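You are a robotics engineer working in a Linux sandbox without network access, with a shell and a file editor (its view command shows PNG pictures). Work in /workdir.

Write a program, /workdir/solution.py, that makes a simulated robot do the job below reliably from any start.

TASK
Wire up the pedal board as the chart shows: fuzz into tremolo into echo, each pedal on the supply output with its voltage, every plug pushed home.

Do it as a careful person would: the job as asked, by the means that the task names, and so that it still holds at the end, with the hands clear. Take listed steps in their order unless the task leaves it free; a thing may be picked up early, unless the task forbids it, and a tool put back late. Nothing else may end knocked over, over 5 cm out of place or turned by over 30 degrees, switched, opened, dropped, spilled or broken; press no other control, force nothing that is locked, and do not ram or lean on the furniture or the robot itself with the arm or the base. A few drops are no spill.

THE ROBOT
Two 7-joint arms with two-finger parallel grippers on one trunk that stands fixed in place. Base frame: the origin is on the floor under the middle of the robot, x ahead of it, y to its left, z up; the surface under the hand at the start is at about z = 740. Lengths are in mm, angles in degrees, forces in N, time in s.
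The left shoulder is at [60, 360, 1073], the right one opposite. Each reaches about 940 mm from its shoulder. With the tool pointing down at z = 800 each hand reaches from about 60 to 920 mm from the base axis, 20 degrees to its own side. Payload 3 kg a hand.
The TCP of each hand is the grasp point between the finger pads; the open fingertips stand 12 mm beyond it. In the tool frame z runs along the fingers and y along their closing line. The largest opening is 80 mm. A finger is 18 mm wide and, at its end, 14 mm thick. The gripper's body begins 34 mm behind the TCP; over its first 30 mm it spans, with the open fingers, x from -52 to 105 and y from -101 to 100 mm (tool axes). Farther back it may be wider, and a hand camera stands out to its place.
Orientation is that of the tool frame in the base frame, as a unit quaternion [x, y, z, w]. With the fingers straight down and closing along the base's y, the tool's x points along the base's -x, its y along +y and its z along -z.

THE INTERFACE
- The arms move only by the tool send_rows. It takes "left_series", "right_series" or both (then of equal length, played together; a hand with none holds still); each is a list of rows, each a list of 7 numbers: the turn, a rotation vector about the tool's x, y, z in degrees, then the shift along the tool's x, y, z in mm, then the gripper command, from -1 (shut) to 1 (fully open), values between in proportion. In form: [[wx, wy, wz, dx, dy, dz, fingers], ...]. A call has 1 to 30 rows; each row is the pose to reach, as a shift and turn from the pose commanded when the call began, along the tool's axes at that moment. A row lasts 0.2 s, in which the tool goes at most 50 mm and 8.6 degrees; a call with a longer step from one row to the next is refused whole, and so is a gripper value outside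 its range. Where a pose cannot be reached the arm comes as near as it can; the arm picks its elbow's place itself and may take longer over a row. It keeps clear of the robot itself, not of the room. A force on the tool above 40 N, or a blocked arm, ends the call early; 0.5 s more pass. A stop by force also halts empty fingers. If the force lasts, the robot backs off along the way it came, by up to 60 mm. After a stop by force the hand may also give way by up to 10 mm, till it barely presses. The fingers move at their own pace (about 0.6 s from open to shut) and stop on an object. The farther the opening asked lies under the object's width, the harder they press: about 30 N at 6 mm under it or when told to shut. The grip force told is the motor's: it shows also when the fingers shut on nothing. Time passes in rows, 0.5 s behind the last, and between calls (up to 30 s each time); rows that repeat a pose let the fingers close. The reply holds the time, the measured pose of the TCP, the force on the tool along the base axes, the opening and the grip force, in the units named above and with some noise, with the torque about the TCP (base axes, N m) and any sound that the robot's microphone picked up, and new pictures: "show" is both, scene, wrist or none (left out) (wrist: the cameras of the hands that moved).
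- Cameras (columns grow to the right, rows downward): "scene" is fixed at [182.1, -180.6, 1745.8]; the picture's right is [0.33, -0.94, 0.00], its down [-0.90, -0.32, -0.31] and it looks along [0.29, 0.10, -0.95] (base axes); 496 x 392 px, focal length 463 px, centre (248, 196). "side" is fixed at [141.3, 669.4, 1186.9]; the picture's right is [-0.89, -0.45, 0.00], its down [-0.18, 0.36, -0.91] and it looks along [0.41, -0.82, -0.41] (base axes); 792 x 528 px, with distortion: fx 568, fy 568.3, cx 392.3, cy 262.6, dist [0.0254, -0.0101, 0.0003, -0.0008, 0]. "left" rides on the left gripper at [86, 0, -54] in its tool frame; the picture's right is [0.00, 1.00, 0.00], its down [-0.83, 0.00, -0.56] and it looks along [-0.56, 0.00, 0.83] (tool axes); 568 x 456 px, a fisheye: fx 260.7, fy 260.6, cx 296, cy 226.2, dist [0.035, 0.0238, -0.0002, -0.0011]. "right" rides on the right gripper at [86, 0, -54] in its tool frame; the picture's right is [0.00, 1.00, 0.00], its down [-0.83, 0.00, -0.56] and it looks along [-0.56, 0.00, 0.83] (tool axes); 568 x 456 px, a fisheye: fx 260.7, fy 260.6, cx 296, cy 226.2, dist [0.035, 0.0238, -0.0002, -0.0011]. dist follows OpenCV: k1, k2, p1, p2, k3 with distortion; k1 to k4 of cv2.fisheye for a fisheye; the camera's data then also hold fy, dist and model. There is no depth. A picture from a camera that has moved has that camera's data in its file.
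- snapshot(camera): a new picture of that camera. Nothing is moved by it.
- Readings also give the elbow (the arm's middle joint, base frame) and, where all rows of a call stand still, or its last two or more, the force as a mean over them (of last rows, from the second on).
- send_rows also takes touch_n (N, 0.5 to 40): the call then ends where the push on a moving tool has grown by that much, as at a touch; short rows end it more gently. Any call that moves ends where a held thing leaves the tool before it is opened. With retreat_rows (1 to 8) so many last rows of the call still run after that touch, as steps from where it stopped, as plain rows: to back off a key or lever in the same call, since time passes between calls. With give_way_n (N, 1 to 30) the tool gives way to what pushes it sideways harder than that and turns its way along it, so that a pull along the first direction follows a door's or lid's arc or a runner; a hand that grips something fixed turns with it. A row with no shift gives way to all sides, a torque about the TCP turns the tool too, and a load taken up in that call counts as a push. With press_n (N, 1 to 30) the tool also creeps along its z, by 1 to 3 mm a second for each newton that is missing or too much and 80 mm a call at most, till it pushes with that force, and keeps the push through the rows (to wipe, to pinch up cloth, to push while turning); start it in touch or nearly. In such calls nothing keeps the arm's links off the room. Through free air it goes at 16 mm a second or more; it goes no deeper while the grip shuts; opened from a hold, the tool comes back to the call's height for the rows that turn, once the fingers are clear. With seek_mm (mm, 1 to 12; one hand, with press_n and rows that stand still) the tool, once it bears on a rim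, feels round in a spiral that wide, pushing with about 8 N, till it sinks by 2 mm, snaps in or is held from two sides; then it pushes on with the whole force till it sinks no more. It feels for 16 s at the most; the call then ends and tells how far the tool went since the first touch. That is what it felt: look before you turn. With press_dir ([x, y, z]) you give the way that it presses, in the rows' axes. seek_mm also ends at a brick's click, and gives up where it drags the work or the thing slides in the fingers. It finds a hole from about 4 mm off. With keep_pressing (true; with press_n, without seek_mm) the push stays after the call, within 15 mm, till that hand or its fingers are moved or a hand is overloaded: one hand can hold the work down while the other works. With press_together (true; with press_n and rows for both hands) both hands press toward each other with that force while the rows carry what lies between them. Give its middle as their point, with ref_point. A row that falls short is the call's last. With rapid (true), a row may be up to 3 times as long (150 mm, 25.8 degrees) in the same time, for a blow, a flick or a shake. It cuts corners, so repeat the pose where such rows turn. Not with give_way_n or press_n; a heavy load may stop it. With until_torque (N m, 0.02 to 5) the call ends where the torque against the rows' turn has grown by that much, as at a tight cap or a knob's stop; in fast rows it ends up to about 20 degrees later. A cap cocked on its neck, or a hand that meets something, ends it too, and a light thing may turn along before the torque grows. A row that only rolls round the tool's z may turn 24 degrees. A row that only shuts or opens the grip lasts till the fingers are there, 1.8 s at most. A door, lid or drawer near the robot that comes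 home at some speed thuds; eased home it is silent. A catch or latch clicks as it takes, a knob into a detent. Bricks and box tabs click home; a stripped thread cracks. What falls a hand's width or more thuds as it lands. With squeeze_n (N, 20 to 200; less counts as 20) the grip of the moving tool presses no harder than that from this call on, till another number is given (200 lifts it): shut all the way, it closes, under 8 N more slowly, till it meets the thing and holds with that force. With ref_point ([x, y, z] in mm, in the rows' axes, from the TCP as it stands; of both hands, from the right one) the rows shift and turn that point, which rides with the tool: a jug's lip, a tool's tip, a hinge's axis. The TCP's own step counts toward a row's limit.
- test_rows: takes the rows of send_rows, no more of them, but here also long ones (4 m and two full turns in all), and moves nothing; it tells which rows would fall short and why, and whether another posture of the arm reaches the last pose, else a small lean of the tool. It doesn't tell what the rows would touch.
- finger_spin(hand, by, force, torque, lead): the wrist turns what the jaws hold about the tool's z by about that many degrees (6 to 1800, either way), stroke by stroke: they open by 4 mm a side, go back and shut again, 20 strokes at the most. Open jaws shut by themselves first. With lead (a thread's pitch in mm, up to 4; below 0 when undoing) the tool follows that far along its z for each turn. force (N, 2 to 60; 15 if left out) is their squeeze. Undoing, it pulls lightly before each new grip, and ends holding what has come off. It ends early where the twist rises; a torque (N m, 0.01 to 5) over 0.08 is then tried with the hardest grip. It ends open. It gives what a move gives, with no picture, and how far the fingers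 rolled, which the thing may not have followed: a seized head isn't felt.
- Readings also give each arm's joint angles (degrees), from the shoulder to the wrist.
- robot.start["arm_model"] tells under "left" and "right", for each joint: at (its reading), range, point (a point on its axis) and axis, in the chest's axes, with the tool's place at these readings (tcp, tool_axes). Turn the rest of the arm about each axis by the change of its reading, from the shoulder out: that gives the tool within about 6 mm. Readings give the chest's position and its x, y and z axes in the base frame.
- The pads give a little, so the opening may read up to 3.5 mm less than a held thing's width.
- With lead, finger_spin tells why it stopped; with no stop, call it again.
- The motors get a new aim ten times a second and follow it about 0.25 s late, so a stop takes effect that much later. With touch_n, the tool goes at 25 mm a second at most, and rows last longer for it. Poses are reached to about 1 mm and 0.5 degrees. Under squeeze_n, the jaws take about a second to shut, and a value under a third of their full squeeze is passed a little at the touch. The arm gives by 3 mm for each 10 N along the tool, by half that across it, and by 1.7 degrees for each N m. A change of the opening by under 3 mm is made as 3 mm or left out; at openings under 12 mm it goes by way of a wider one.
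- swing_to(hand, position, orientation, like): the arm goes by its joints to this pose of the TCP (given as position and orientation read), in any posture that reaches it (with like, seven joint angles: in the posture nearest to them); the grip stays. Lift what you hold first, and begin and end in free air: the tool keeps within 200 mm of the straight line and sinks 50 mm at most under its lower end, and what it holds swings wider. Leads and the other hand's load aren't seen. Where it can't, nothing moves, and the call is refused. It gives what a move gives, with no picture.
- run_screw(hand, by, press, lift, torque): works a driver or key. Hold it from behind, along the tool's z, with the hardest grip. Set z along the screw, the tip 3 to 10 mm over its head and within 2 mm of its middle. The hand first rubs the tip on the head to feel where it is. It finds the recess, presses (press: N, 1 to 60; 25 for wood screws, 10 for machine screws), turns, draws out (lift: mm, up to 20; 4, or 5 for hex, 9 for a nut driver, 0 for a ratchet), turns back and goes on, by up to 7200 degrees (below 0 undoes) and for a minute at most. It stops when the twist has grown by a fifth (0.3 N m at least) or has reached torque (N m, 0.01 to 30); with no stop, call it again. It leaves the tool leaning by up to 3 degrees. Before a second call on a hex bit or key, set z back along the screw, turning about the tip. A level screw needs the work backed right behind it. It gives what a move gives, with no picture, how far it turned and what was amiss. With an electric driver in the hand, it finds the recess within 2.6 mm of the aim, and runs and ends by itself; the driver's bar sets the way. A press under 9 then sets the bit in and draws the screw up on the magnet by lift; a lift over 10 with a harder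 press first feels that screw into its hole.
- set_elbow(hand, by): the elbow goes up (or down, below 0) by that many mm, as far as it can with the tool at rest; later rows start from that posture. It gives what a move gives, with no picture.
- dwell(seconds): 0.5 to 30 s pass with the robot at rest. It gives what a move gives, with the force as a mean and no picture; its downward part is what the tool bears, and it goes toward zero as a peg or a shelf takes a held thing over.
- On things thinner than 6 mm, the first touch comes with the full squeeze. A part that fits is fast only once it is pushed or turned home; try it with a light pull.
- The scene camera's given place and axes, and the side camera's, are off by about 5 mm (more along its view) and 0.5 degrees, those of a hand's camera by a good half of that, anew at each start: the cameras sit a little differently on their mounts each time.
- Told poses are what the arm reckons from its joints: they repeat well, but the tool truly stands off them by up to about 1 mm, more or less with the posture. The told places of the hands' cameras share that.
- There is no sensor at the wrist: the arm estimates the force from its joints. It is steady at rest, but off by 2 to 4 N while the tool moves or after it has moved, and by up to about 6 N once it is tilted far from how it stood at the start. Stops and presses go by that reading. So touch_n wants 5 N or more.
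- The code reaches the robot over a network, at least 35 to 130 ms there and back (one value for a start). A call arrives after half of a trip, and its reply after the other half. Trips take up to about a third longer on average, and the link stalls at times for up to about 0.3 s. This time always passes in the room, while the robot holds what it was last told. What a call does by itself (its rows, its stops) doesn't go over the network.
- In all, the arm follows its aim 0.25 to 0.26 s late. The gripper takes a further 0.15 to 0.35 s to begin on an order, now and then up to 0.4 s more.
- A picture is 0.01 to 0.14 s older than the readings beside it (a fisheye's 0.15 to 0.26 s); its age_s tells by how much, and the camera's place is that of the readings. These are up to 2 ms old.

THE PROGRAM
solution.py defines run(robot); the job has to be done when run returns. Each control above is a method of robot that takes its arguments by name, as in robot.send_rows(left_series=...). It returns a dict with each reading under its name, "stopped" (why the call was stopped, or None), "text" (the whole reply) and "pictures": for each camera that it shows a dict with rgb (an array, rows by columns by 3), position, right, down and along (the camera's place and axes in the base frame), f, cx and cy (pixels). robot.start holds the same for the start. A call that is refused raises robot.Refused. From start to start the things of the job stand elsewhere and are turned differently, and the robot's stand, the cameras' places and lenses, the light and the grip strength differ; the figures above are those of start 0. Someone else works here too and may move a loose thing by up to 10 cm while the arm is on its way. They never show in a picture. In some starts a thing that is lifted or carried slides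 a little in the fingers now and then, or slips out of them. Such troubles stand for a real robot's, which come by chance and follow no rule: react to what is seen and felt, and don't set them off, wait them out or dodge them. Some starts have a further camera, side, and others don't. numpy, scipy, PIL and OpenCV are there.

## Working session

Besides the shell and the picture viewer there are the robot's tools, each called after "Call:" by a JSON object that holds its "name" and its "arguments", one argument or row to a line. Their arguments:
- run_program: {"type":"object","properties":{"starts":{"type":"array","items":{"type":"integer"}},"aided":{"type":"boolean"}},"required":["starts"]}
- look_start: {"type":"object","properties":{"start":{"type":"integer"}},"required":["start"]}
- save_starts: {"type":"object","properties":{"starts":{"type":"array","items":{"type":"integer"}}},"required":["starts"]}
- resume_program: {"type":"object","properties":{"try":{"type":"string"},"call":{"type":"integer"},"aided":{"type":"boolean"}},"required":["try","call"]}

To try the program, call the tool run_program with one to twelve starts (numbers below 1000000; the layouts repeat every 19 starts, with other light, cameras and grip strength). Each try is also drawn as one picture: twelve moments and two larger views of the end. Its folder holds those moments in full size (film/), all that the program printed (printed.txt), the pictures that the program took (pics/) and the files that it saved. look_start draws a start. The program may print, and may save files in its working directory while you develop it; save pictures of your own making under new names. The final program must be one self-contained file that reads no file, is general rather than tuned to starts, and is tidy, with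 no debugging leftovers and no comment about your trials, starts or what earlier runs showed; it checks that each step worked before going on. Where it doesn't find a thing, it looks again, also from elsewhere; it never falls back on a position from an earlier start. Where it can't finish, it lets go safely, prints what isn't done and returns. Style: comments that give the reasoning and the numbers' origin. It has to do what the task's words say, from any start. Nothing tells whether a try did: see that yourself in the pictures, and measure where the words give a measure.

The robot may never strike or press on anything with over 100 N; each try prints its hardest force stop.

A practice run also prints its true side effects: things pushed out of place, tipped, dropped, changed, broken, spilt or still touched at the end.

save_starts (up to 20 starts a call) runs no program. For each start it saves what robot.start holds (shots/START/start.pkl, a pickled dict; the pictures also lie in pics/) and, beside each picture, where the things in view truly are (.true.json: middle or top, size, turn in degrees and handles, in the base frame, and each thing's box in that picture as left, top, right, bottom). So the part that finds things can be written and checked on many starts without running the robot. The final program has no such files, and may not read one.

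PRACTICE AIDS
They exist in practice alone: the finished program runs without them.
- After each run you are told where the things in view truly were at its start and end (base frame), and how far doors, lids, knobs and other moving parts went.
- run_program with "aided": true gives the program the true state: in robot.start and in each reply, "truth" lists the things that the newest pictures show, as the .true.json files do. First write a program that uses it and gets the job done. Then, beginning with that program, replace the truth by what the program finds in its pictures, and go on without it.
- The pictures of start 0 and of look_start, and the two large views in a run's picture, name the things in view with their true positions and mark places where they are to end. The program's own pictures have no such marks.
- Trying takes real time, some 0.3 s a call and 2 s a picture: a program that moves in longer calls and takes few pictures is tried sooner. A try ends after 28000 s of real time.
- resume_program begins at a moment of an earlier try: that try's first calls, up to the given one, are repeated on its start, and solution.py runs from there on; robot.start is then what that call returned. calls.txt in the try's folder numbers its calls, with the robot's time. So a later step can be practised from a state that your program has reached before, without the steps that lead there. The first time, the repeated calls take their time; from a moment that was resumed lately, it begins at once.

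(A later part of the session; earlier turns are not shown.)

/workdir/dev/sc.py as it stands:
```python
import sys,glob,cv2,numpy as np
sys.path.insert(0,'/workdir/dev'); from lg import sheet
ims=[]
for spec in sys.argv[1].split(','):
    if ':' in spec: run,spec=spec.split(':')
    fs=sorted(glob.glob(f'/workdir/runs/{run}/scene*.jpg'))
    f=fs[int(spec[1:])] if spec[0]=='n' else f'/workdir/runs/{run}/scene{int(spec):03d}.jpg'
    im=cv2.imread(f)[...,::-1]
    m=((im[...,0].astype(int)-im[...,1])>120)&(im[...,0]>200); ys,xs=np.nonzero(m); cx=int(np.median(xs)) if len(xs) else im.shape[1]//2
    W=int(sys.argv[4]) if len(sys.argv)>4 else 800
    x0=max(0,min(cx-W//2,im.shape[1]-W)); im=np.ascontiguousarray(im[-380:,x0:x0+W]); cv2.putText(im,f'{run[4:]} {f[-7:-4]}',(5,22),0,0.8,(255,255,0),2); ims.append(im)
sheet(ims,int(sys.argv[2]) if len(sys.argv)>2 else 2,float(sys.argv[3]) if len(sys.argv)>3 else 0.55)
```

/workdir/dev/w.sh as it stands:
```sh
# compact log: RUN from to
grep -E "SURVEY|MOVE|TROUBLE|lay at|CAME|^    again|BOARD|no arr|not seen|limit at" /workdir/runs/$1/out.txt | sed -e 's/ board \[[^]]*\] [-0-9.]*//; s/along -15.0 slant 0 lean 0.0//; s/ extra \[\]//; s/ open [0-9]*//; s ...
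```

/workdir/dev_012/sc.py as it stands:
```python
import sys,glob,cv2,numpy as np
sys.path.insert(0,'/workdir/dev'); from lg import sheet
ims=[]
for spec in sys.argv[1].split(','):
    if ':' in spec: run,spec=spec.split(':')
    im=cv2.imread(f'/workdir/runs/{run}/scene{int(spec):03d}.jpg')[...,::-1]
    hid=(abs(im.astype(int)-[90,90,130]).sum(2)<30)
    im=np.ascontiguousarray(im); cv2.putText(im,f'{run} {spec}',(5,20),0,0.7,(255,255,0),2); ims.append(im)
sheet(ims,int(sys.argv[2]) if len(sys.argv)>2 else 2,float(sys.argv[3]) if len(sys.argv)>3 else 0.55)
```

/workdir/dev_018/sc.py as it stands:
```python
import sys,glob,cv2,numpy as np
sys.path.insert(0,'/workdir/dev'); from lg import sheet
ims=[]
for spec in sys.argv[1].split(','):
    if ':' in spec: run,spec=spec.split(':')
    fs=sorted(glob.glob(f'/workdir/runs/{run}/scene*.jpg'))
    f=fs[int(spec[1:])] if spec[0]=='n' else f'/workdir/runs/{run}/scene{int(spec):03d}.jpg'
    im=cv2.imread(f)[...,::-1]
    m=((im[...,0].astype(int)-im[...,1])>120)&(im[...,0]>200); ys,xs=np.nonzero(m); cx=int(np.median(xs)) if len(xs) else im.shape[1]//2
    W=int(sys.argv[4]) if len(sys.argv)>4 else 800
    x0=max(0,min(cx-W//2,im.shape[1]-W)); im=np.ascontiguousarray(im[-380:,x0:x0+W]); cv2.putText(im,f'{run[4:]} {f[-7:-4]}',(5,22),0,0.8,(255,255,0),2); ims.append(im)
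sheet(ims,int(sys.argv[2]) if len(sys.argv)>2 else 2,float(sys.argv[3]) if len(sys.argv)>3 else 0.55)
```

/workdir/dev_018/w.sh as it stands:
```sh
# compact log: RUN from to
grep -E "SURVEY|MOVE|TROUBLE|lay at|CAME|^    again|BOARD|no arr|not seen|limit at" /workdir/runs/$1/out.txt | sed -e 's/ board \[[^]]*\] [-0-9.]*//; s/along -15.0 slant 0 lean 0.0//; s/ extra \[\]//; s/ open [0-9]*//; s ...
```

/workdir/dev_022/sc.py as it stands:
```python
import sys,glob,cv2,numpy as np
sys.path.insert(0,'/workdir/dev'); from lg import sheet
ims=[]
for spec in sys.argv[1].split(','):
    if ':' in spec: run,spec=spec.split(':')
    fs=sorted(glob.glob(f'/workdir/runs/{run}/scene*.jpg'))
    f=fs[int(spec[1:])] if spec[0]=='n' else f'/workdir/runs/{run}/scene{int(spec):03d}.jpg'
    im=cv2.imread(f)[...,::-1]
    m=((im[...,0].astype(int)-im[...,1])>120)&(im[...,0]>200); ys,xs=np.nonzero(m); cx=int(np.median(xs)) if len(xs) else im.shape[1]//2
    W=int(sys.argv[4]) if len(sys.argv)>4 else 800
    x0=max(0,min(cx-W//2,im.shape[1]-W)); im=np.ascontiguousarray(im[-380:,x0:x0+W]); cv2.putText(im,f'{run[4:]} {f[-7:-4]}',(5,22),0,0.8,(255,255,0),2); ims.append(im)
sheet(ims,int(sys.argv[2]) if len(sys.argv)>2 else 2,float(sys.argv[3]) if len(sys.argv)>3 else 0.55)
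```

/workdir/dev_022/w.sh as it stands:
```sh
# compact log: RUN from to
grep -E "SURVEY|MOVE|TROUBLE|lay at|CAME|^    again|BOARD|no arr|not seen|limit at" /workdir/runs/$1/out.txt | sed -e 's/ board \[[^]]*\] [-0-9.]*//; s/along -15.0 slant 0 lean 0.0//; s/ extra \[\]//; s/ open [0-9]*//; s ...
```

Call:
{"name": "run_program", "arguments": {
  "starts": [91,93,80,83,82,85,86,89,90,76,77,78],
  "aided": false
}}

```text
start 91: the program ran to its end; ended at 1331 s after 416 calls; force stops 0; side effects: none; picture: runs/022_start91/film.png
truly, at the start (base frame, mm): red patch lead middle [510.0, 5.0, 745.0]; red patch plug middle [481.0, 138.0, 746.0], turned -177.0 degrees; red patch plug middle [505.0, 142.0, 746.0], turned -174.0 degrees; red patch lead middle [525.0, 109.0, 744.0]; red patch plug middle [475.0, 238.0, 746.0], turned -168.0 degrees; red patch plug middle [514.0, 247.0, 746.0], turned -168.0 degrees; black power lead middle [629.0, -377.0, 742.0]; black power plug middle [496.0, -414.0, 745.0], turned -85.0 degrees; black power plug middle [492.0, -374.0, 745.0], turned -85.0 degrees; black power lead middle [586.0, -291.0, 742.0]; black power plug middle [464.0, -333.0, 745.0], turned -82.0 degrees; black power plug middle [458.0, -293.0, 745.0], turned -82.0 degrees; black power lead middle [599.0, 32.0, 742.0]; black power plug middle [564.0, 167.0, 745.0], turned -178.0 degrees; black power plug middle [604.0, 168.0, 745.0], turned -178.0 degrees; pedal board middle [716.0, 4.0, 780.0], turned -93.0 degrees
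truly, at the end (base frame, mm): red patch lead middle [560.0, -40.0, 761.0]; red patch plug middle [653.0, 98.0, 780.0], turned -93.0 degrees; red patch plug middle [639.0, -184.0, 780.0], turned 88.0 degrees; red patch lead middle [569.0, -40.0, 762.0]; red patch plug middle [645.0, -74.0, 780.0], turned -93.0 degrees; red patch plug middle [643.0, -122.0, 780.0], turned 86.0 degrees; black power lead middle [524.0, 98.0, 761.0]; black power plug middle [646.0, 177.0, 780.0], turned 156.0 degrees; black power plug middle [641.0, 67.0, 780.0], turned 85.0 degrees; black power lead middle [567.0, 88.0, 758.0]; black power plug middle [648.0, 209.0, 780.0], turned 84.0 degrees; black power plug middle [636.0, -43.0, 780.0], turned 86.0 degrees; black power lead middle [589.0, -15.0, 763.0]; black power plug middle [631.0, -153.0, 780.0], turned 75.0 degrees; black power plug middle [644.0, 145.0, 780.0], turned -92.0 degrees
All five leads are plugged in and home.

start 93: the program ran to its end; ended at 993 s after 314 calls; force stops 0; side effects: none; picture: runs/022_start93/film.png
truly, at the start (base frame, mm): red patch lead middle [516.0, -119.0, 744.0]; red patch plug middle [478.0, 8.0, 746.0], turned -175.0 degrees; red patch plug middle [491.0, 19.0, 747.0], turned -169.0 degrees; red patch lead middle [423.0, 21.0, 744.0]; red patch plug middle [439.0, 158.0, 746.0], turned 168.0 degrees; red patch plug middle [478.0, 149.0, 746.0], turned 168.0 degrees; black power lead middle [512.0, -458.0, 742.0]; black power plug middle [373.0, -466.0, 745.0], turned -99.0 degrees; black power plug middle [379.0, -427.0, 745.0], turned -99.0 degrees; black power lead middle [611.0, -358.0, 742.0]; black power plug middle [486.0, -390.0, 745.0],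 turned -87.0 degrees; black power plug middle [484.0, -350.0, 745.0], turned -87.0 degrees; black power lead middle [625.0, -83.0, 742.0]; black power plug middle [539.0, 25.0, 745.0], turned -149.0 degrees; black power plug middle [573.0, 45.0, 745.0], turned -149.0 degrees; pedal board middle [698.0, -59.0, 780.0], turned -94.0 degrees
truly, at the end (base frame, mm): red patch lead middle [542.0, -118.0, 771.0]; red patch plug middle [637.0, 37.0, 780.0], turned 87.0 degrees; red patch plug middle [616.0, -245.0, 780.0], turned 86.0 degrees; red patch lead middle [489.0, -143.0, 757.0]; red patch plug middle [625.0, -135.0, 780.0], turned 84.0 degrees; red patch plug middle [621.0, -183.0, 780.0], turned 83.0 degrees; black power lead middle [505.0, 38.0, 766.0]; black power plug middle [633.0, 116.0, 780.0], turned -91.0 degrees; black power plug middle [625.0, 6.0, 780.0], turned 83.0 degrees; black power lead middle [553.0, 28.0, 761.0]; black power plug middle [636.0, 148.0, 780.0], turned 86.0 degrees; black power plug middle [617.0, -103.0, 780.0], turned 82.0 degrees; black power lead middle [547.0, -68.0, 763.0]; black power plug middle [631.0, 84.0, 780.0], turned -93.0 degrees; black power plug middle [608.0, -213.0, 780.0], turned 87.0 degrees
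All five leads are plugged in and home.

start 80: the program ran to its end; ended at 1045 s after 336 calls; force stops 1, the hardest at 40 N; side effects: none; picture: runs/022_start80/film.png
truly, at the start (base frame, mm): red patch lead middle [405.0, -2.0, 745.0]; red patch plug middle [417.0, 137.0, 746.0], turned 166.0 degrees; red patch plug middle [458.0, 126.0, 747.0], turned 161.0 degrees; red patch lead middle [385.0, -146.0, 744.0]; red patch plug middle [322.0, -24.0, 746.0], turned -163.0 degrees; red patch plug middle [356.0, -11.0, 747.0], turned -161.0 degrees; black power lead middle [480.0, -555.0, 742.0]; black power plug middle [345.0, -524.0, 745.0], turned -115.0 degrees; black power plug middle [362.0, -488.0, 745.0], turned -115.0 degrees; black power lead middle [494.0, -401.0, 742.0]; black power plug middle [368.0, -432.0, 745.0], turned -88.0 degrees; black power plug middle [367.0, -392.0, 745.0], turned -88.0 degrees; black power lead middle [535.0, -128.0, 747.0]; black power plug middle [471.0, -5.0, 745.0], turned -163.0 degrees; black power plug middle [510.0, 7.0, 745.0], turned -163.0 degrees; pedal board middle [632.0, -35.0, 780.0], turned -84.0 degrees
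truly, at the end (base frame, mm): red patch lead middle [447.0, -139.0, 756.0]; red patch plug middle [574.0, -123.0, 780.0], turned 96.0 degrees; red patch plug middle [579.0, -171.0, 780.0], turned 96.0 degrees; red patch lead middle [467.0, -114.0, 767.0]; red patch plug middle [554.0, 48.0, 780.0], turned 97.0 degrees; red patch plug middle [586.0, -232.0, 780.0], turned 95.0 degrees; black power lead middle [429.0, 28.0, 762.0]; black power plug middle [536.0, 126.0, 780.0], turned -75.0 degrees; black power plug middle [548.0, 16.0, 780.0], turned 101.0 degrees; black power lead middle [457.0, 29.0, 766.0]; black power plug middle [533.0, 157.0, 780.0], turned 99.0 degrees; black power plug middle [560.0, -93.0, 780.0], turned 94.0 degrees; black power lead middle [486.0, -67.0, 764.0]; black power plug middle [572.0, -203.0, 780.0], turned 96.0 degrees; black power plug middle [540.0, 93.0, 780.0], turned 97.0 degrees
All five leads are plugged in and home.

start 83: the program ran to its end; ended at 1571 s after 492 calls; force stops 0; side effects: none; picture: runs/022_start83/film.png
truly, at the start (base frame, mm): red patch lead middle [561.0, 32.0, 743.0]; red patch plug middle [486.0, 148.0, 746.0], turned -156.0 degrees; red patch plug middle [523.0, 164.0, 746.0], turned -156.0 degrees; red patch lead middle [442.0, -123.0, 744.0]; red patch plug middle [371.0, -4.0, 746.0], turned -158.0 degrees; red patch plug middle [408.0, 11.0, 746.0], turned -158.0 degrees; black power lead middle [551.0, -511.0, 742.0]; black power plug middle [415.0, -540.0, 745.0], turned -88.0 degrees; black power plug middle [414.0, -500.0, 745.0], turned -88.0 degrees; black power lead middle [557.0, -429.0, 742.0]; black power plug middle [428.0, -435.0, 745.0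], turned -99.0 degrees; black power plug middle [434.0, -395.0, 745.0], turned -99.0 degrees; black power lead middle [505.0, -204.0, 744.0]; black power plug middle [521.0, -67.0, 745.0], turned 163.0 degrees; black power plug middle [559.0, -79.0, 745.0], turned 163.0 degrees; pedal board middle [678.0, -56.0, 780.0], turned -90.0 degrees
truly, at the end (base frame, mm): red patch lead middle [536.0, -130.0, 756.0]; red patch plug middle [611.0, -137.0, 780.0], turned 89.0 degrees; red patch plug middle [611.0, -185.0, 780.0], turned 89.0 degrees; red patch lead middle [518.0, -109.0, 764.0]; red patch plug middle [610.0, 35.0, 780.0], turned 90.0 degrees; red patch plug middle [611.0, -247.0, 780.0], turned 91.0 degrees; black power lead middle [485.0, 19.0, 763.0]; black power plug middle [599.0, 114.0, 780.0], turned -81.0 degrees; black power plug middle [600.0, 4.0, 780.0], turned 91.0 degrees; black power lead middle [517.0, 20.0, 765.0]; black power plug middle [599.0, 146.0, 780.0], turned 93.0 degrees; black power plug middle [600.0, -106.0, 780.0], turned 90.0 degrees; black power lead middle [538.0, -89.0, 765.0]; black power plug middle [601.0, -216.0, 780.0], turned -89.0 degrees; black power plug middle [599.0, 81.0, 780.0], turned -90.0 degrees
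All five leads are plugged in and home.

start 82: the program ran to its end; ended at 2775 s after 840 calls; force stops 0; side effects: none; picture: runs/022_start82/film.png
truly, at the start (base frame, mm): red patch lead middle [402.0, 67.0, 746.0]; red patch plug middle [451.0, 196.0, 746.0], turned 148.0 degrees; red patch plug middle [485.0, 176.0, 746.0], turned 148.0 degrees; red patch lead middle [437.0, 21.0, 747.0]; red patch plug middle [337.0, 116.0, 746.0], turned -145.0 degrees; red patch plug middle [368.0, 141.0, 746.0], turned -146.0 degrees; black power lead middle [509.0, -373.0, 743.0]; black power plug middle [411.0, -471.0, 745.0], turned -54.0 degrees; black power plug middle [388.0, -439.0, 745.0], turned -54.0 degrees; black power lead middle [569.0, -332.0, 744.0]; black power plug middle [449.0, -378.0, 745.0], turned -76.0 degrees; black power plug middle [441.0, -339.0, 745.0], turned -79.0 degrees; black power lead middle [506.0, -134.0, 742.0]; black power plug middle [464.0, -3.0, 745.0], turned -168.0 degrees; black power plug middle [503.0, 5.0, 745.0], turned -168.0 degrees; pedal board middle [615.0, -5.0, 780.0], turned -92.0 degrees
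truly, at the end (base frame, mm): red patch lead middle [419.0, -111.0, 764.0]; red patch plug middle [539.0, -130.0, 780.0], turned -93.0 degrees; red patch plug middle [541.0, -82.0, 780.0], turned -93.0 degrees; red patch lead middle [499.0, -39.0, 773.0]; red patch plug middle [536.0, -191.0, 780.0], turned 87.0 degrees; red patch plug middle [550.0, 90.0, 780.0], turned -91.0 degrees; black power lead middle [473.0, 76.0, 770.0]; black power plug middle [546.0, 201.0, 780.0], turned -89.0 degrees; black power plug middle [533.0, -50.0, 780.0], turned -94.0 degrees; black power lead middle [437.0, -8.0, 763.0]; black power plug middle [541.0, 137.0, 780.0], turned -89.0 degrees; black power plug middle [527.0, -160.0, 780.0], turned 89.0 degrees; black power lead middle [444.0, 89.0, 774.0]; black power plug middle [539.0, 60.0, 780.0], turned 87.0 degrees; black power plug middle [544.0, 170.0, 780.0], turned 87.0 degrees
All five leads are plugged in and home.

start 85: the program ran to its end; ended at 953 s after 310 calls; force stops 0; side effects: none; picture: runs/022_start85/film.png
truly, at the start (base frame, mm): red patch lead middle [523.0, -135.0, 747.0]; red patch plug middle [520.0, 1.0, 747.0], turned 168.0 degrees; red patch plug middle [560.0, 0.0, 746.0], turned 170.0 degrees; red patch lead middle [513.0, -18.0, 743.0]; red patch plug middle [467.0, 113.0, 746.0], turned -169.0 degrees; red patch plug middle [506.0, 121.0, 746.0], turned -169.0 degrees; black power lead middle [664.0, -536.0, 742.0]; black power plug middle [530.0, -572.0, 745.0], turned -87.0 degrees; black power plug middle [528.0, -532.0, 745.0], turned -87.0 degrees; black power lead middle [630.0, -431.0, 743.0]; black power plug middle [512.0, -484.0, 745.0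], turned -76.0 degrees; black power plug middle [502.0, -445.0, 745.0], turned -77.0 degrees; black power lead middle [541.0, -228.0, 743.0]; black power plug middle [521.0, -90.0, 746.0], turned -169.0 degrees; black power plug middle [560.0, -92.0, 745.0], turned 178.0 degrees; pedal board middle [708.0, -160.0, 780.0], turned -86.0 degrees
truly, at the end (base frame, mm): red patch lead middle [515.0, -287.0, 758.0]; red patch plug middle [645.0, -245.0, 780.0], turned 92.0 degrees; red patch plug middle [648.0, -293.0, 780.0], turned 93.0 degrees; red patch lead middle [536.0, -221.0, 768.0]; red patch plug middle [635.0, -73.0, 780.0], turned 94.0 degrees; red patch plug middle [652.0, -355.0, 780.0], turned 94.0 degrees; black power lead middle [535.0, -116.0, 768.0]; black power plug middle [620.0, 5.0, 781.0], turned 95.0 degrees; black power plug middle [626.0, -105.0, 780.0], turned 93.0 degrees; black power lead middle [550.0, -91.0, 754.0]; black power plug middle [618.0, 37.0, 780.0], turned 93.0 degrees; black power plug middle [633.0, -215.0, 780.0], turned 92.0 degrees; black power lead middle [553.0, -181.0, 760.0]; black power plug middle [622.0, -27.0, 780.0], turned 93.0 degrees; black power plug middle [640.0, -324.0, 780.0], turned 95.0 degrees
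All five leads are plugged in and home.

start 86: the program ran to its end; ended at 1336 s after 423 calls; force stops 0; side effects: none; picture: runs/022_start86/film.png
truly, at the start (base frame, mm): red patch lead middle [549.0, 112.0, 745.0]; red patch plug middle [536.0, 250.0, 746.0], turned 177.0 degrees; red patch plug middle [576.0, 247.0, 746.0], turned 179.0 degrees; red patch lead middle [483.0, -94.0, 744.0]; red patch plug middle [475.0, 45.0, 746.0], turned 173.0 degrees; red patch plug middle [515.0, 40.0, 749.0], turned 167.0 degrees; black power lead middle [586.0, -451.0, 742.0]; black power plug middle [447.0, -447.0, 745.0], turned -104.0 degrees; black power plug middle [456.0, -408.0, 745.0], turned -104.0 degrees; black power lead middle [709.0, -376.0, 742.0]; black power plug middle [586.0, -338.0, 745.0], turned -118.0 degrees; black power plug middle [604.0, -303.0, 745.0], turned -118.0 degrees; black power lead middle [597.0, 58.0, 743.0]; black power plug middle [504.0, 169.0, 746.0], turned -140.0 degrees; black power plug middle [551.0, 183.0, 745.0], turned -149.0 degrees; pedal board middle [732.0, -18.0, 780.0], turned -81.0 degrees
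truly, at the end (base frame, mm): red patch lead middle [616.0, -72.0, 781.0]; red patch plug middle [652.0, 62.0, 780.0], turned -83.0 degrees; red patch plug middle [697.0, -216.0, 780.0], turned 99.0 degrees; red patch lead middle [559.0, -165.0, 759.0]; red patch plug middle [687.0, -155.0, 780.0], turned 98.0 degrees; red patch plug middle [679.0, -108.0, 780.0], turned 100.0 degrees; black power lead middle [528.0, 34.0, 761.0]; black power plug middle [629.0, 139.0, 779.0], turned 91.0 degrees; black power plug middle [647.0, 30.0, 780.0], turned 99.0 degrees; black power lead middle [590.0, 4.0, 770.0]; black power plug middle [624.0, 170.0, 780.0], turned 98.0 degrees; black power plug middle [664.0, -78.0, 779.0], turned 85.0 degrees; black power lead middle [592.0, -53.0, 769.0]; black power plug middle [634.0, 107.0, 780.0], turned -82.0 degrees; black power plug middle [681.0, -187.0, 780.0], turned 99.0 degrees
Not done: the plug in fuzz OUT may not be home

start 89: the program ran to its end; ended at 1033 s after 324 calls; force stops 0; side effects: none; picture: runs/022_start89/film.png
truly, at the start (base frame, mm): red patch lead middle [486.0, -4.0, 744.0]; red patch plug middle [425.0, 119.0, 746.0], turned -163.0 degrees; red patch plug middle [462.0, 134.0, 746.0], turned -157.0 degrees; red patch lead middle [353.0, -97.0, 744.0]; red patch plug middle [333.0, 41.0, 746.0], turned 178.0 degrees; red patch plug middle [375.0, 40.0, 747.0], turned 175.0 degrees; black power lead middle [611.0, -524.0, 743.0]; black power plug middle [477.0, -504.0, 745.0], turned -101.0 degrees; black power plug middle [485.0, -465.0, 745.0], turned -101.0 degrees; black power lead middle [499.0, -454.0, 742.0]; black power plug middle [370.0, -462.0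, 745.0], turned -97.0 degrees; black power plug middle [375.0, -423.0, 745.0], turned -97.0 degrees; black power lead middle [453.0, -120.0, 744.0]; black power plug middle [443.0, 20.0, 751.0], turned -17.0 degrees; black power plug middle [433.0, -3.0, 746.0], turned 24.0 degrees; pedal board middle [613.0, -107.0, 780.0], turned -94.0 degrees
truly, at the end (base frame, mm): red patch lead middle [471.0, -146.0, 755.0]; red patch plug middle [541.0, -184.0, 780.0], turned -94.0 degrees; red patch plug middle [538.0, -231.0, 780.0], turned 85.0 degrees; red patch lead middle [428.0, -144.0, 763.0]; red patch plug middle [553.0, -12.0, 780.0], turned 86.0 degrees; red patch plug middle [533.0, -293.0, 780.0], turned 85.0 degrees; black power lead middle [459.0, -37.0, 762.0]; black power plug middle [551.0, 99.0, 780.0], turned -95.0 degrees; black power plug middle [533.0, -152.0, 780.0], turned 86.0 degrees; black power lead middle [433.0, 24.0, 761.0]; black power plug middle [541.0, -42.0, 780.0], turned 86.0 degrees; black power plug middle [549.0, 68.0, 780.0], turned 83.0 degrees; black power lead middle [465.0, -140.0, 757.0]; black power plug middle [525.0, -261.0, 780.0], turned 85.0 degrees; black power plug middle [546.0, 36.0, 780.0], turned 83.0 degrees
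All five leads are plugged in and home.

start 90: the program ran to its end; ended at 1297 s after 402 calls; force stops 0; side effects: none; picture: runs/022_start90/film.png
truly, at the start (base frame, mm): red patch lead middle [570.0, 122.0, 745.0]; red patch plug middle [546.0, 258.0, 746.0], turned -176.0 degrees; red patch plug middle [585.0, 259.0, 746.0], turned -180.0 degrees; red patch lead middle [381.0, 45.0, 744.0]; red patch plug middle [403.0, 182.0, 746.0], turned 162.0 degrees; red patch plug middle [441.0, 169.0, 747.0], turned 159.0 degrees; black power lead middle [650.0, -318.0, 743.0]; black power plug middle [541.0, -402.0, 748.0], turned -89.0 degrees; black power plug middle [524.0, -370.0, 746.0], turned -44.0 degrees; black power lead middle [503.0, -372.0, 743.0]; black power plug middle [375.0, -352.0, 745.0], turned -107.0 degrees; black power plug middle [387.0, -314.0, 745.0], turned -108.0 degrees; black power lead middle [615.0, 42.0, 744.0]; black power plug middle [515.0, 139.0, 745.0], turned -137.0 degrees; black power plug middle [569.0, 175.0, 745.0], turned -160.0 degrees; pedal board middle [714.0, 57.0, 780.0], turned -88.0 degrees
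truly, at the end (base frame, mm): red patch lead middle [552.0, -41.0, 761.0]; red patch plug middle [649.0, -26.0, 780.0], turned -88.0 degrees; red patch plug middle [650.0, -74.0, 780.0], turned 91.0 degrees; red patch lead middle [533.0, 0.0, 763.0]; red patch plug middle [642.0, 146.0, 780.0], turned 92.0 degrees; red patch plug middle [652.0, -135.0, 780.0], turned 91.0 degrees; black power lead middle [533.0, 168.0, 772.0]; black power plug middle [634.0, 115.0, 780.0], turned 92.0 degrees; black power plug middle [631.0, 225.0, 780.0], turned -88.0 degrees; black power lead middle [548.0, 123.0, 764.0]; black power plug middle [630.0, 257.0, 780.0], turned -88.0 degrees; black power plug middle [638.0, 5.0, 780.0], turned 91.0 degrees; black power lead middle [581.0, -1.0, 769.0]; black power plug middle [632.0, 193.0, 780.0], turned 93.0 degrees; black power plug middle [641.0, -105.0, 780.0], turned 93.0 degrees
All five leads are plugged in and home.

start 76: the program ran to its end; ended at 1453 s after 455 calls; force stops 0; side effects: none; picture: runs/022_start76/film.png
truly, at the start (base frame, mm): red patch lead middle [476.0, 98.0, 743.0]; red patch plug middle [442.0, 233.0, 746.0], turned -175.0 degrees; red patch plug middle [482.0, 237.0, 746.0], turned -175.0 degrees; red patch lead middle [364.0, 89.0, 744.0]; red patch plug middle [332.0, 224.0, 746.0], turned -176.0 degrees; red patch plug middle [373.0, 226.0, 747.0], turned 180.0 degrees; black power lead middle [540.0, -428.0, 742.0]; black power plug middle [402.0, -443.0, 745.0], turned -96.0 degrees; black power plug middle [406.0, -403.0, 745.0], turned -96.0 degrees; black power lead middle [462.0, -304.0, 742.0]; black power plug middle [347.0, -363.0, 745.0],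 turned -74.0 degrees; black power plug middle [336.0, -325.0, 745.0], turned -74.0 degrees; black power lead middle [481.0, -11.0, 744.0]; black power plug middle [459.0, 125.0, 745.0], turned 177.0 degrees; black power plug middle [508.0, 126.0, 745.0], turned 177.0 degrees; pedal board middle [612.0, -6.0, 780.0], turned -86.0 degrees
truly, at the end (base frame, mm): red patch lead middle [471.0, -50.0, 766.0]; red patch plug middle [569.0, -198.0, 780.0], turned 93.0 degrees; red patch plug middle [552.0, 83.0, 780.0], turned 93.0 degrees; red patch lead middle [429.0, -127.0, 762.0]; red patch plug middle [562.0, -89.0, 780.0], turned 93.0 degrees; red patch plug middle [565.0, -137.0, 780.0], turned 93.0 degrees; black power lead middle [429.0, 67.0, 762.0]; black power plug middle [537.0, 161.0, 780.0], turned 93.0 degrees; black power plug middle [544.0, 51.0, 780.0], turned 93.0 degrees; black power lead middle [470.0, 52.0, 757.0]; black power plug middle [535.0, 193.0, 780.0], turned -86.0 degrees; black power plug middle [550.0, -58.0, 780.0], turned 91.0 degrees; black power lead middle [436.0, -32.0, 756.0]; black power plug middle [539.0, 129.0, 780.0], turned -85.0 degrees; black power plug middle [557.0, -168.0, 780.0], turned 91.0 degrees
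All five leads are plugged in and home.

start 77: the program ran to its end; ended at 1600 s after 493 calls; force stops 0; side effects: none; picture: runs/022_start77/film.png
truly, at the start (base frame, mm): red patch lead middle [524.0, -144.0, 744.0]; red patch plug middle [500.0, -7.0, 746.0], turned -180.0 degrees; red patch plug middle [541.0, -7.0, 747.0], turned 176.0 degrees; red patch lead middle [428.0, -109.0, 744.0]; red patch plug middle [426.0, 30.0, 746.0], turned 171.0 degrees; red patch plug middle [468.0, 24.0, 747.0], turned 167.0 degrees; black power lead middle [632.0, -567.0, 743.0]; black power plug middle [496.0, -594.0, 745.0], turned -91.0 degrees; black power plug middle [497.0, -555.0, 745.0], turned -87.0 degrees; black power lead middle [568.0, -550.0, 743.0]; black power plug middle [448.0, -501.0, 745.0], turned -123.0 degrees; black power plug middle [470.0, -468.0, 745.0], turned -123.0 degrees; black power lead middle [647.0, -176.0, 742.0]; black power plug middle [577.0, -57.0, 745.0], turned -158.0 degrees; black power plug middle [614.0, -42.0, 745.0], turned -158.0 degrees; pedal board middle [732.0, -139.0, 780.0], turned -96.0 degrees
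truly, at the end (base frame, mm): red patch lead middle [523.0, -240.0, 775.0]; red patch plug middle [660.0, -211.0, 780.0], turned -97.0 degrees; red patch plug middle [653.0, -258.0, 780.0], turned 83.0 degrees; red patch lead middle [555.0, -173.0, 758.0]; red patch plug middle [681.0, -40.0, 780.0], turned 83.0 degrees; red patch plug middle [646.0, -320.0, 780.0], turned 83.0 degrees; black power lead middle [564.0, 2.0, 773.0]; black power plug middle [666.0, -69.0, 780.0], turned -97.0 degrees; black power plug middle [680.0, 40.0, 780.0], turned 83.0 degrees; black power lead middle [589.0, -87.0, 761.0]; black power plug middle [684.0, 71.0, 780.0], turned 81.0 degrees; black power plug middle [653.0, -179.0, 780.0], turned 82.0 degrees; black power lead middle [615.0, -135.0, 767.0]; black power plug middle [673.0, 8.0, 780.0], turned 91.0 degrees; black power plug middle [640.0, -288.0, 780.0], turned 84.0 degrees
All five leads are plugged in and home.

start 78: the program ran to its end; ended at 969 s after 309 calls; force stops 0; side effects: none; picture: runs/022_start78/film.png
truly, at the start (base frame, mm): red patch lead middle [521.0, -94.0, 744.0]; red patch plug middle [498.0, 43.0, 746.0], turned -180.0 degrees; red patch plug middle [540.0, 43.0, 746.0], turned 180.0 degrees; red patch lead middle [392.0, -82.0, 738.0]; red patch plug middle [416.0, 51.0, 746.0], turned 167.0 degrees; red patch plug middle [456.0, 42.0, 746.0], turned 167.0 degrees; black power lead middle [723.0, -479.0, 742.0]; black power plug middle [592.0, -526.0, 745.0], turned -82.0 degrees; black power plug middle [587.0, -486.0, 745.0], turned -82.0 degrees; black power lead middle [615.0, -366.0, 742.0]; black power plug middle [505.0, -435.0, 745.0], turned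 -69.0 degrees; black power plug middle [491.0, -397.0, 745.0], turned -69.0 degrees; black power lead middle [552.0, -112.0, 743.0]; black power plug middle [576.0, 25.0, 745.0], turned 159.0 degrees; black power plug middle [613.0, 11.0, 745.0], turned 159.0 degrees
truly, at the end (base frame, mm): red patch lead middle [575.0, -182.0, 761.0]; red patch plug middle [684.0, -181.0, 780.0], turned -82.0 degrees; red patch plug middle [691.0, -229.0, 780.0], turned 97.0 degrees; red patch lead middle [566.0, -163.0, 763.0]; red patch plug middle [661.0, -11.0, 780.0], turned 98.0 degrees; red patch plug middle [699.0, -290.0, 780.0], turned 96.0 degrees; black power lead middle [529.0, -11.0, 765.0]; black power plug middle [640.0, 66.0, 780.0], turned 97.0 degrees; black power plug middle [655.0, -43.0, 780.0], turned 100.0 degrees; black power lead middle [545.0, -43.0, 759.0]; black power plug middle [635.0, 98.0, 780.0], turned 96.0 degrees; black power plug middle [670.0, -152.0, 780.0], turned 97.0 degrees; black power lead middle [577.0, -130.0, 758.0]; black power plug middle [685.0, -261.0, 780.0], turned 98.0 degrees; black power plug middle [644.0, 34.0, 780.0], turned 97.0 degrees
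All five leads are plugged in and home.
```

```bash
cd /workdir/runs; ls 022_start86 | grep -v scene; cat 022_start86/printed.txt | cut -c1-300; grep -n -E "fuzz OUT" 022_start86/out.txt | cut -c1-160; echo; grep -n -B8 -A6 -E "above 40|40 N|over the limit|limit" 022_start80/out.txt | cut -c1-220
```

```text
calls.txt
film
film.png
log.pks
out.txt
pics
printed.txt
solution.py
Not done: the plug in fuzz OUT may not be home
10:    option patch (-177,107,74) fuzz OUT 9.9 plug in 0.5
23:    option patch (-137,93,72) fuzz OUT -2.0 lay aside 4.0
25:  MOVE 210 right lay aside patch (-141,90,75) -> fuzz OUT cost 4.3 along 15.0 slant 0 lean 0.0 open 12 
33:    option patch (-169,93,84) fuzz OUT -2.0 plug in 0.0
35:  MOVE 274 right plug in patch (-169,89,83) -> fuzz OUT cost 0.0 along -15.0 slant 0 lean 0.0 open 19 
175:    INSPECT fuzz OUT None 
176:    INSPECT fuzz OUT None 
183:    INSPECT fuzz OUT None 
184:    INSPECT fuzz OUT None 
185:    again fuzz OUT 11.5  [-1.3  1.4  1.3]
189:END plugged 10 doubts {'fuzz OUT': 0} clock 1336 pics 114

67-  identify patch 2 of 2 cost 1 traces 0
68-  identify power 4 of 4 cost 1 traces 0
69-SURVEY 471 pic 61 board [568.6 -37.8] 6.1 a (-245,40,92) (-229,33,96) | o (-266,-418,150) (-287,-452,150) | o (-253,-330,175) (-255,-370,176) extra []
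70-    option patch (-229,33,96) tremolo OUT 23.9 drag 8.8
71-    option patch (-245,40,92) tremolo OUT 25.4 drag 10.9
72-    option patch (-245,40,92) echo IN 25.9 drag 10.9
73-    option patch (-229,33,96) echo IN 27.4 drag 8.8
74-  MOVE 480 right drag patch (-228,32,95) -> tremolo OUT cost 8.6 along -78.0 slant -168 lean 0.0 open 16 [107.1  19.7   0. ]
75:      call 161 send_rows t 495.1  | stopped in row 1 (right hand): the force on the tool passed its limit at 40 N (the readings are from after the stop); the commande
76-    pinch 0.9537609233146895 9.9 [ 1.4 -1.7  3.1]
77-    dragged 3.1 [-1.6 -2.3  1.4]
78-  identify patch 2 of 2 cost 44 traces 2
79-  identify power 4 of 4 cost 2 traces 0
80-SURVEY 518 pic 66 board [568.9 -38. ] 6.1 a (-248,38,110) (-126,48,85) | o (-266,-418,150) (-287,-452,150) | o (-253,-330,175) (-256,-370,176) extra []
81-    option patch (-126,48,85) tremolo OUT 21.4 plug in 0.0
```

```bash
cd /workdir/dev; python3 lg.py 022_start80 | tr ')' '\n' | grep -E "close" | head -8 | tr '\n' ' '; python3 lg.py 022_start80 61,62 2 1; sed -n 156,165p ../runs/022_start80/calls.txt; grep -h pinch ../runs/02[0-2]*/out.txt ../runs/01[89]*/out.txt | cut -c1-80
```

```text
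, (27, 'close', 'l', 35 , (33, 'close', 'r', 61 , (39, 'close', 'r', 83 , (44, 'close', 'r', 100 , (49, 'close', 'r', 113 , (55, 'close', 'r', 135 , (61, 'close', 'r', 156 , (66, 'close', 'r', 172 156 479.6 s send_rows
157 485.4 s send_rows
158 488.8 s send_rows
159 492.4 s send_rows
160 494.2 s send_rows
161 495.1 s send_rows
162 497.3 s send_rows
163 502.3 s send_rows
164 503.6 s send_rows
165 505.4 s send_rows
    pinch 3.8969147678128593 2.1 [1.  0.8 0.3]
    pinch 0.9609435018534214 2.9 [-2.6 -0.6  3.2]
    pinch 3.409559900606041 3.5 [-0.5  0.6 -0.1]
    pinch 1.0050575074938024 3.5 [0.6 1.2 3. ]
    pinch 0.9537609233146895 9.9 [ 1.4 -1.7  3.1]
    pinch 0.6928027695831815 1.2 [ 0.2 -0.5  3.6]
    pinch 0.9876953823780923 2.9 [ 0.4 -0.5  3.9]
    pinch 1.1879930831221373 1.4 [0.1 0.4 3. ]
    pinch 1.6377906422311526 8.8 [ 0.5 -1.2  1.3]
    pinch 1.1393308230074126 1.4 [-1.7 -4.3  5. ]
    pinch 0.7828620707292657 3.0 [-0.1 -2.2 -1.3]
    pinch 2.284154102578441 1.9 [-2.6 -4.6  6.1]
    pinch 1.7758070140889686 3.1 [ 0.5 -2.1  0.9]
    pinch 0.4737610685516529 0.0 [-1.  -1.7 -0.4]
    pinch 0.7182356199085689 3.5 [1.2 2.4 0.9]
    pinch 0.8084101846139902 1.4 [-1.9  1.6  2.7]
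    pinch 2.1880374935235523 3.4 [0.4 1.4 2. ]
```

View /workdir/view/a.png

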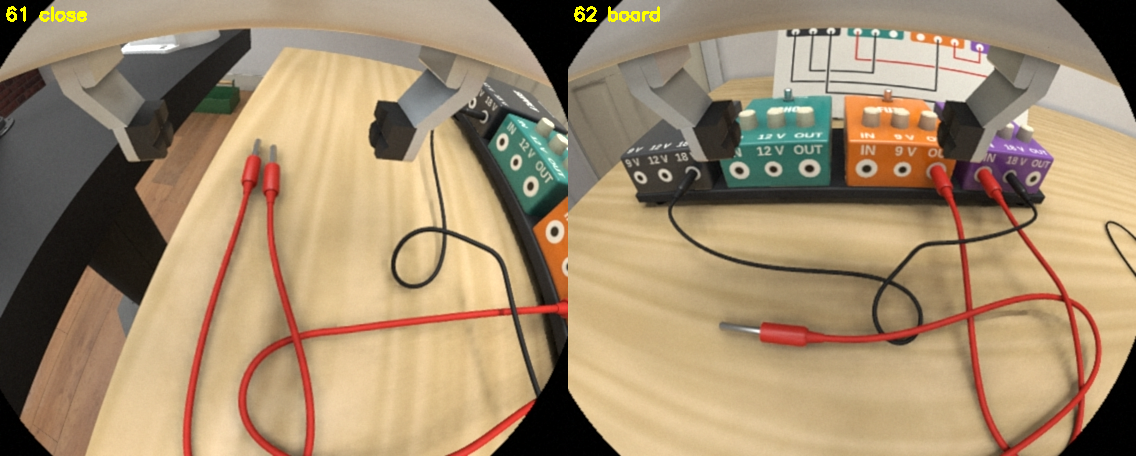

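```bash
cd /workdir/dev; sh w.sh 022_start82 1 110 150 | sed -e 's/ | o (-[0-9]*,-[34][0-9][0-9],[^)]*) (-[0-9]*,-[34][0-9][0-9],[^)]*)//g'; grep SURVEY ../runs/022_start82/out.txt | awk '{print $2,$6,$7,$8}' | tr '\n' ';' | cut -c1-900
```

```text
S 27 a (-70,174,60) (-106,193,61) | o (-90,4,103) -? | a (-222,109,127) (-
 M left lay aside patch (-71,174,60) -> tremolo IN cost 4.0 along -15.0 slant -30 lean 0.0 
    lay at (-127,247,30)
S 37 a (-128,251,52) (-121,202,68) | o (-90,4,102) -? | a (-220,109,127) (
 M left plug in patch (-121,202,68) -> tremolo IN cost 0.5  
S 48 a (-148,165,84) | o (-82,-57,129) (-45,9,117) | a (-244,-68,164) (-22
 M left plug in patch (-148,165,84) -> fuzz OUT cost 0.2  
S 59 o (-100,-388,-167) (-109,-349,-167) | o (-78,-56,124)0.69 (-43,8,119) | a (-239,-56,162) (-222,-45,150) ext
 M left lay aside power (-42,5,121) -> supply 9 V cost 5.3 along -15.0 slant -135 lean 20.0 
    lay at (-154,0,-180)
S 69 o (-100,-388,-167) (-110,-349,-167) | o (-75,-61,74) (-151,0,179) | a (-238,-57,159) (-221,-45,149) extra [
 M left lay aside power (-148,0,179) -> fuzz 9 V cost 3.0  
    lay at (-155,40,-180)
S 79 o (-100,-388,-167) (-110,-349,-167) | o (-77,-63,73) (-158,41,177) | a (-239,-56,159) (-221,-45,149) extra 
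 M left sweep power (-76,-61,73) -> fuzz 9 V cost 9.1 along -13.0 slant -75 lean 10.0 [-83.8   5.1   0. ]
  TROUBLE the fingers came down on something
S 89 o (-100,-388,-167) (-110,-350,-167) | o (-76,-60,72)0.65 (-158,41,177) | a (-239,-56,159) (-221,-45,149) ex
 M left sweep power (-76,-62,72) -> fuzz 9 V cost 9.9 along -13.0 slant 105 lean -20.0 [-83.8   6.2   0. ]
  TROUBLE the fingers came down on something
S 99 o (-100,-388,-167) (-110,-349,-167) | o (-76,-60,72)0.66 (-158,41,177) | a (-239,-56,159) (-221,-45,149) ex
 M left sweep power (-76,-62,72) -> fuzz 9 V cost 10.7 along -26.0 slant -55 lean 10.0 [-80.8 -22.8   0. ]
  TROUBLE the fingers came down on something
S 109 o (-100,-388,-167) (-109,-349,-167) | o (-76,-60,73)0.68 (-158,41,177) | a (-239,-57,159) (-221,-45,149) e
 M left sweep power (-76,-62,73) -> fuzz 9 V cost 11.7 along -13.0 slant -105 lean 20.0 [-70.   46.4   0. ]
  TROUBLE the fingers came down on something
S 119 o (-100,-388,-167) (-109,-349,-167) | o (-76,-60,71)0.59 (-158,41,176) | a (-239,-57,159) (-221,-45,149) e
 M left lay aside power (-76,-61,73) -> fuzz 9 V cost 11.3 along -15.0 slant -30 lean 20.0 
  TROUBLE the fingers came down on something
S 129 o (-101,-388,-167) (-109,-349,-167) | o (-76,-60,72)0.61 (-158,41,176) | a (-240,-57,159) (-221,-46,149) e
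 M left sweep power (-76,-62,72) -> fuzz 9 V cost 12.5 along -13.0 slant 75 lean -20.0 [-69.4  47.3   0. ]
  TROUBLE the fingers came down on something
S 139 o (-100,-388,-167) (-110,-350,-167) | o (-76,-60,71)0.61 (-158,41,176) | a (-239,-57,160) (-222,-46,149) e
 M left sweep power (-77,-61,72) -> fuzz 9 V cost 13.7 along -26.0 slant 125 lean -20.0 [-71.2 -20.1   0. ]
  TROUBLE the fingers came down on something
S 149 o (-100,-388,-167) (-110,-349,-167) | o (-76,-62,71) (-158,41,176) | a (-239,-56,160) (-221,-45,149) extra
 M left lay aside power (-77,-62,72) -> fuzz 9 V cost 14.0 along -15.0 slant -45 lean 10.0 
    lay at (-127,-12,30)
    no arrival left [ 14.6 -16.4   3.8] -1 [ 43.9  18.7   3.6 132.3 -23.3  27.5  94.8] [ 48.5  16.8  -1.  136.2 -21.8  26.1  94.9]
  TROUBLE the left hand did not arrive: stopped in row 4 (left hand): the force on the tool changed by as much as was asked; the commanded pose now li
S 159 o (-94,-390,-167) (-104,-351,-166) | o (-32,-55,20)0.55 (-152,36,164) | a (-206,-11,141) (-190,-1,127)
 M left lay aside power (-41,-57,24) -> echo 12 V cost 8.0 along -22.0 slant 0 lean 20.0 
  TROUBLE the fingers came down on something
S 169 o (-94,-390,-166) (-103,-351,-167) | o (-34,-54,23)0.57 (-152,35,164) | a (-206,-11,141) (-190,-1,127)
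 M left plug in power (-149,34,164) -> echo 12 V cost 0.0  
S 180 o (-94,-390,-166) (-104,-351,-167) | o (-33,-42,29)0.65 | a (-207,-12,142) (-191,-1,127)
 M left lay aside power (-40,-45,33) -> supply 12 V cost 5.6 along -15.0 slant -30 lean 10.0 
  TROUBLE the fingers came down on something
S 190 o (-94,-390,-166) (-103,-351,-166) | o (-32,-41,28)0.60 | a (-207,-12,141) (-191,-1,127)
  TROUBLE the power plug is no longer where it lay
S 200 o (-95,-391,-166) (-104,-352,-167) | o (-32,-42,28)0.59 | a (-207,-13,142) (-192,0,127)
  TROUBLE the power plug is no longer where it lay
    again echo 12 V 8.7  [-1.8 -3.9  1.6]
  CAME OUT echo 12 V
S 212 o (-94,-389,-167) (-103,-351,-166) | o (-101,-755,-80) (-99,-247,102) | a (-231,-210,-161) (-218,-189,-177
 M left lay aside patch (-231,-210,-161) -> tremolo OUT cost 4.6 along 15.0 slant 0 lean 0.0 
    lay at (-192,-247,-150)
S 222 o (-94,-390,-166) (-103,-352,-166) | o (-104,-756,-80) (-99,-247,101) | a (-203,-238,-135) (-212,-215,-166
 M left lay aside patch (-211,-215,-163) -> tremolo OUT cost 4.8 along 15.0 slant 0 lean 0.0 
    lay at (-172,-287,-150)
S 232 o (-94,-390,-166) (-104,-352,-166) | o (-104,-756,-79) (-99,-248,101) | a (-231,-205,-172) (-181,-289,-130
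 M left plug in patch (-229,-205,-171) -> tremolo OUT cost 0.8  
S 243 o (-95,-389,-168) (-103,-352,-166) | o (-104,-755,-80) (-99,-247,101) | a (-207,-240,-155)
 M left plug in patch (-206,-239,-154) -> echo IN cost 0.2  
S 254 o (-94,-390,-166) (-103,-352,-166) | o (-104,-755,-81) (-99,-247,101) extra ['(-178,-138,-125)']
 M right plug in power (-103,-352,-166) -> tremolo 18 V cost 0.0  
S 265 o (-118,-390,175) | o (-101,-755,-79) (-98,-247,101) extra ['(-179,-136,-124)']
 M right plug in power (-116,-391,176) -> supply 18 V cost 0.3  
S 276 o (-98,-752,-69) (-99,-248,84)
 M left drag power (-132,-398,-85) -> fuzz 9 V cost 9.5 along -238.0 slant -27 lean 0.0 [ 21.9 121.3   0. ]
S 286 o (-101,-666,-57) (-59,-211,33) | o (-145,-262,-88)0.55 (-161,-278,-104)0.65 extra ['(-11,-122,71)']
 M left lay aside power (-160,-276,-102) -> fuzz 9 V cost 5.0 along 4.75 slant 0 lean 0.0 
    lay at (-127,-312,-120)
S 296 o (-101,-666,-57) (-58,-209,53) | o (-143,-282,-119) (-125,-313,-98)
 M left lay aside power (-124,-311,-97) -> fuzz 9 V cost 4.0 along 4.75 slant 0 lean 0.0 
    lay at (-107,-312,-120)
S 301 o (-100,-669,-59) (-61,-210,52) | o (-142,-283,-119) (-104,-315,-89)
 M right plug in power (-104,-313,-90) -> fuzz 9 V cost 0.0  
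S 307 o (-98,-668,-57) (-60,-212,45) | o (-135,-277,-100) extra ['(-24,-54,-90)']
 M left plug in power (-135,-276,-100) -> supply 9 V cost 1.6  
S 318 o (-100,-667,-57) (-55,-211,54)
 M left plug in power (-56,-211,54) -> echo 12 V cost 0.0  
S 324 o (-151,-341,-64)
 M left plug in power (-151,-339,-63) -> supply 12 V cost 0.0  
88 [552.3 2.1] -2.4;174 [551. 3.5] -2.1;279 [551. 3.3] -2.2;388 [550.9 3.2] -2.1;469 [550.8 3.3] -2.1;561 [551.1 3. ];620 [551.4 3.2] -2.1;692 [551.2 3.1] -2.1;757 [551.2 3.2] -2.1;822 [551.1 2.8] -2.2;885 [551.3 3.2] -2.1;960 [551.4 3.1] -2.1;1032 [551. 3.] -2.1;1116 [549. 4.4] -2.7;1182 [549.1 4.5] -2.7;1295 [549.2 4.3] -2.7;1356 [549.2 4.1] -2.7;1403 [549.5 4.7] -2.7;1525 [550.4 3.3] -3.0;1618 [548.8 4.1] -2.7;1709 [549.2 4.4] -2.7;1821 [549. 4.2] -2.7;1942 [549.1 4. ];2045 [550.3 3.4] -3.0;2162 [550.6 3.6] -2.9;2260 [549.4 4.4] -2.7;2348 [549.3 4.3] -2.8;2410 [549.5 4.1] -2.8;2482 [550.5 3.3] -2.9;2598 [549.9 4.8] -2.9;2677 [550.3 4.8] -2.8;
```

```bash
cd /workdir/dev; python3 sc.py 022_start82:n0,n1,n2,n3,n5,n13 3 0.75 700; grep -E "option|MOVE" ../runs/022_start82/out.txt | head -24 | cut -c1-120
```

```text
    option patch (-70,174,60) tremolo IN 4.4 lay aside 4.0
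    option patch (-70,174,60) fuzz OUT 7.9 lay aside 4.0
  MOVE 107 left lay aside patch (-71,174,60) -> tremolo IN cost 4.0 along -15.0 slant -30 lean 0.0 open 31 
    option patch (-121,202,68) tremolo IN 7.0 plug in 0.0
  MOVE 189 left plug in patch (-121,202,68) -> tremolo IN cost 0.5 along -15.0 slant 0 lean 0.0 open 19 
    option patch (-148,165,84) fuzz OUT -2.0 plug in 0.0
  MOVE 295 left plug in patch (-148,165,84) -> fuzz OUT cost 0.2 along -15.0 slant 0 lean 0.0 open 19 
    option power (-43,8,119) supply 9 V 15.5 lay aside 5.3
    option power (-43,8,119) fuzz 9 V 18.0 lay aside 5.3
  MOVE 402 left lay aside power (-42,5,121) -> supply 9 V cost 5.3 along -15.0 slant -135 lean 20.0 open 38 
    option power (-75,-61,74) fuzz 9 V 14.7 sweep 9.4
    option power (-75,-61,74) supply 9 V 18.2 sweep 9.4
  MOVE 490 left lay aside power (-148,0,179) -> fuzz 9 V cost 3.0 along -15.0 slant 0 lean 0.0 open 16 
    option power (-77,-63,73) fuzz 9 V 14.9 sweep 8.8
    option power (-77,-63,73) supply 9 V 18.4 sweep 8.8
  MOVE 574 left sweep power (-76,-61,73) -> fuzz 9 V cost 9.1 along -13.0 slant -75 lean 10.0 open 0 [-83.8   5.1   0. ]
    option power (-76,-60,72) fuzz 9 V 14.9 sweep 10.3
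    option power (-76,-60,72) supply 9 V 18.4 sweep 10.3
  MOVE 633 left sweep power (-76,-62,72) -> fuzz 9 V cost 9.9 along -13.0 slant 105 lean -20.0 open 0 [-83.8   6.2   0. 
    option power (-76,-60,72) fuzz 9 V 14.9 sweep 11.3
    option power (-76,-60,72) supply 9 V 18.4 sweep 11.3
  MOVE 706 left sweep power (-76,-62,72) -> fuzz 9 V cost 10.7 along -26.0 slant -55 lean 10.0 open 0 [-80.8 -22.8   0. 
    option power (-76,-60,73) fuzz 9 V 14.9 sweep 12.4
    option power (-76,-60,73) supply 9 V 18.4 sweep 12.4
```

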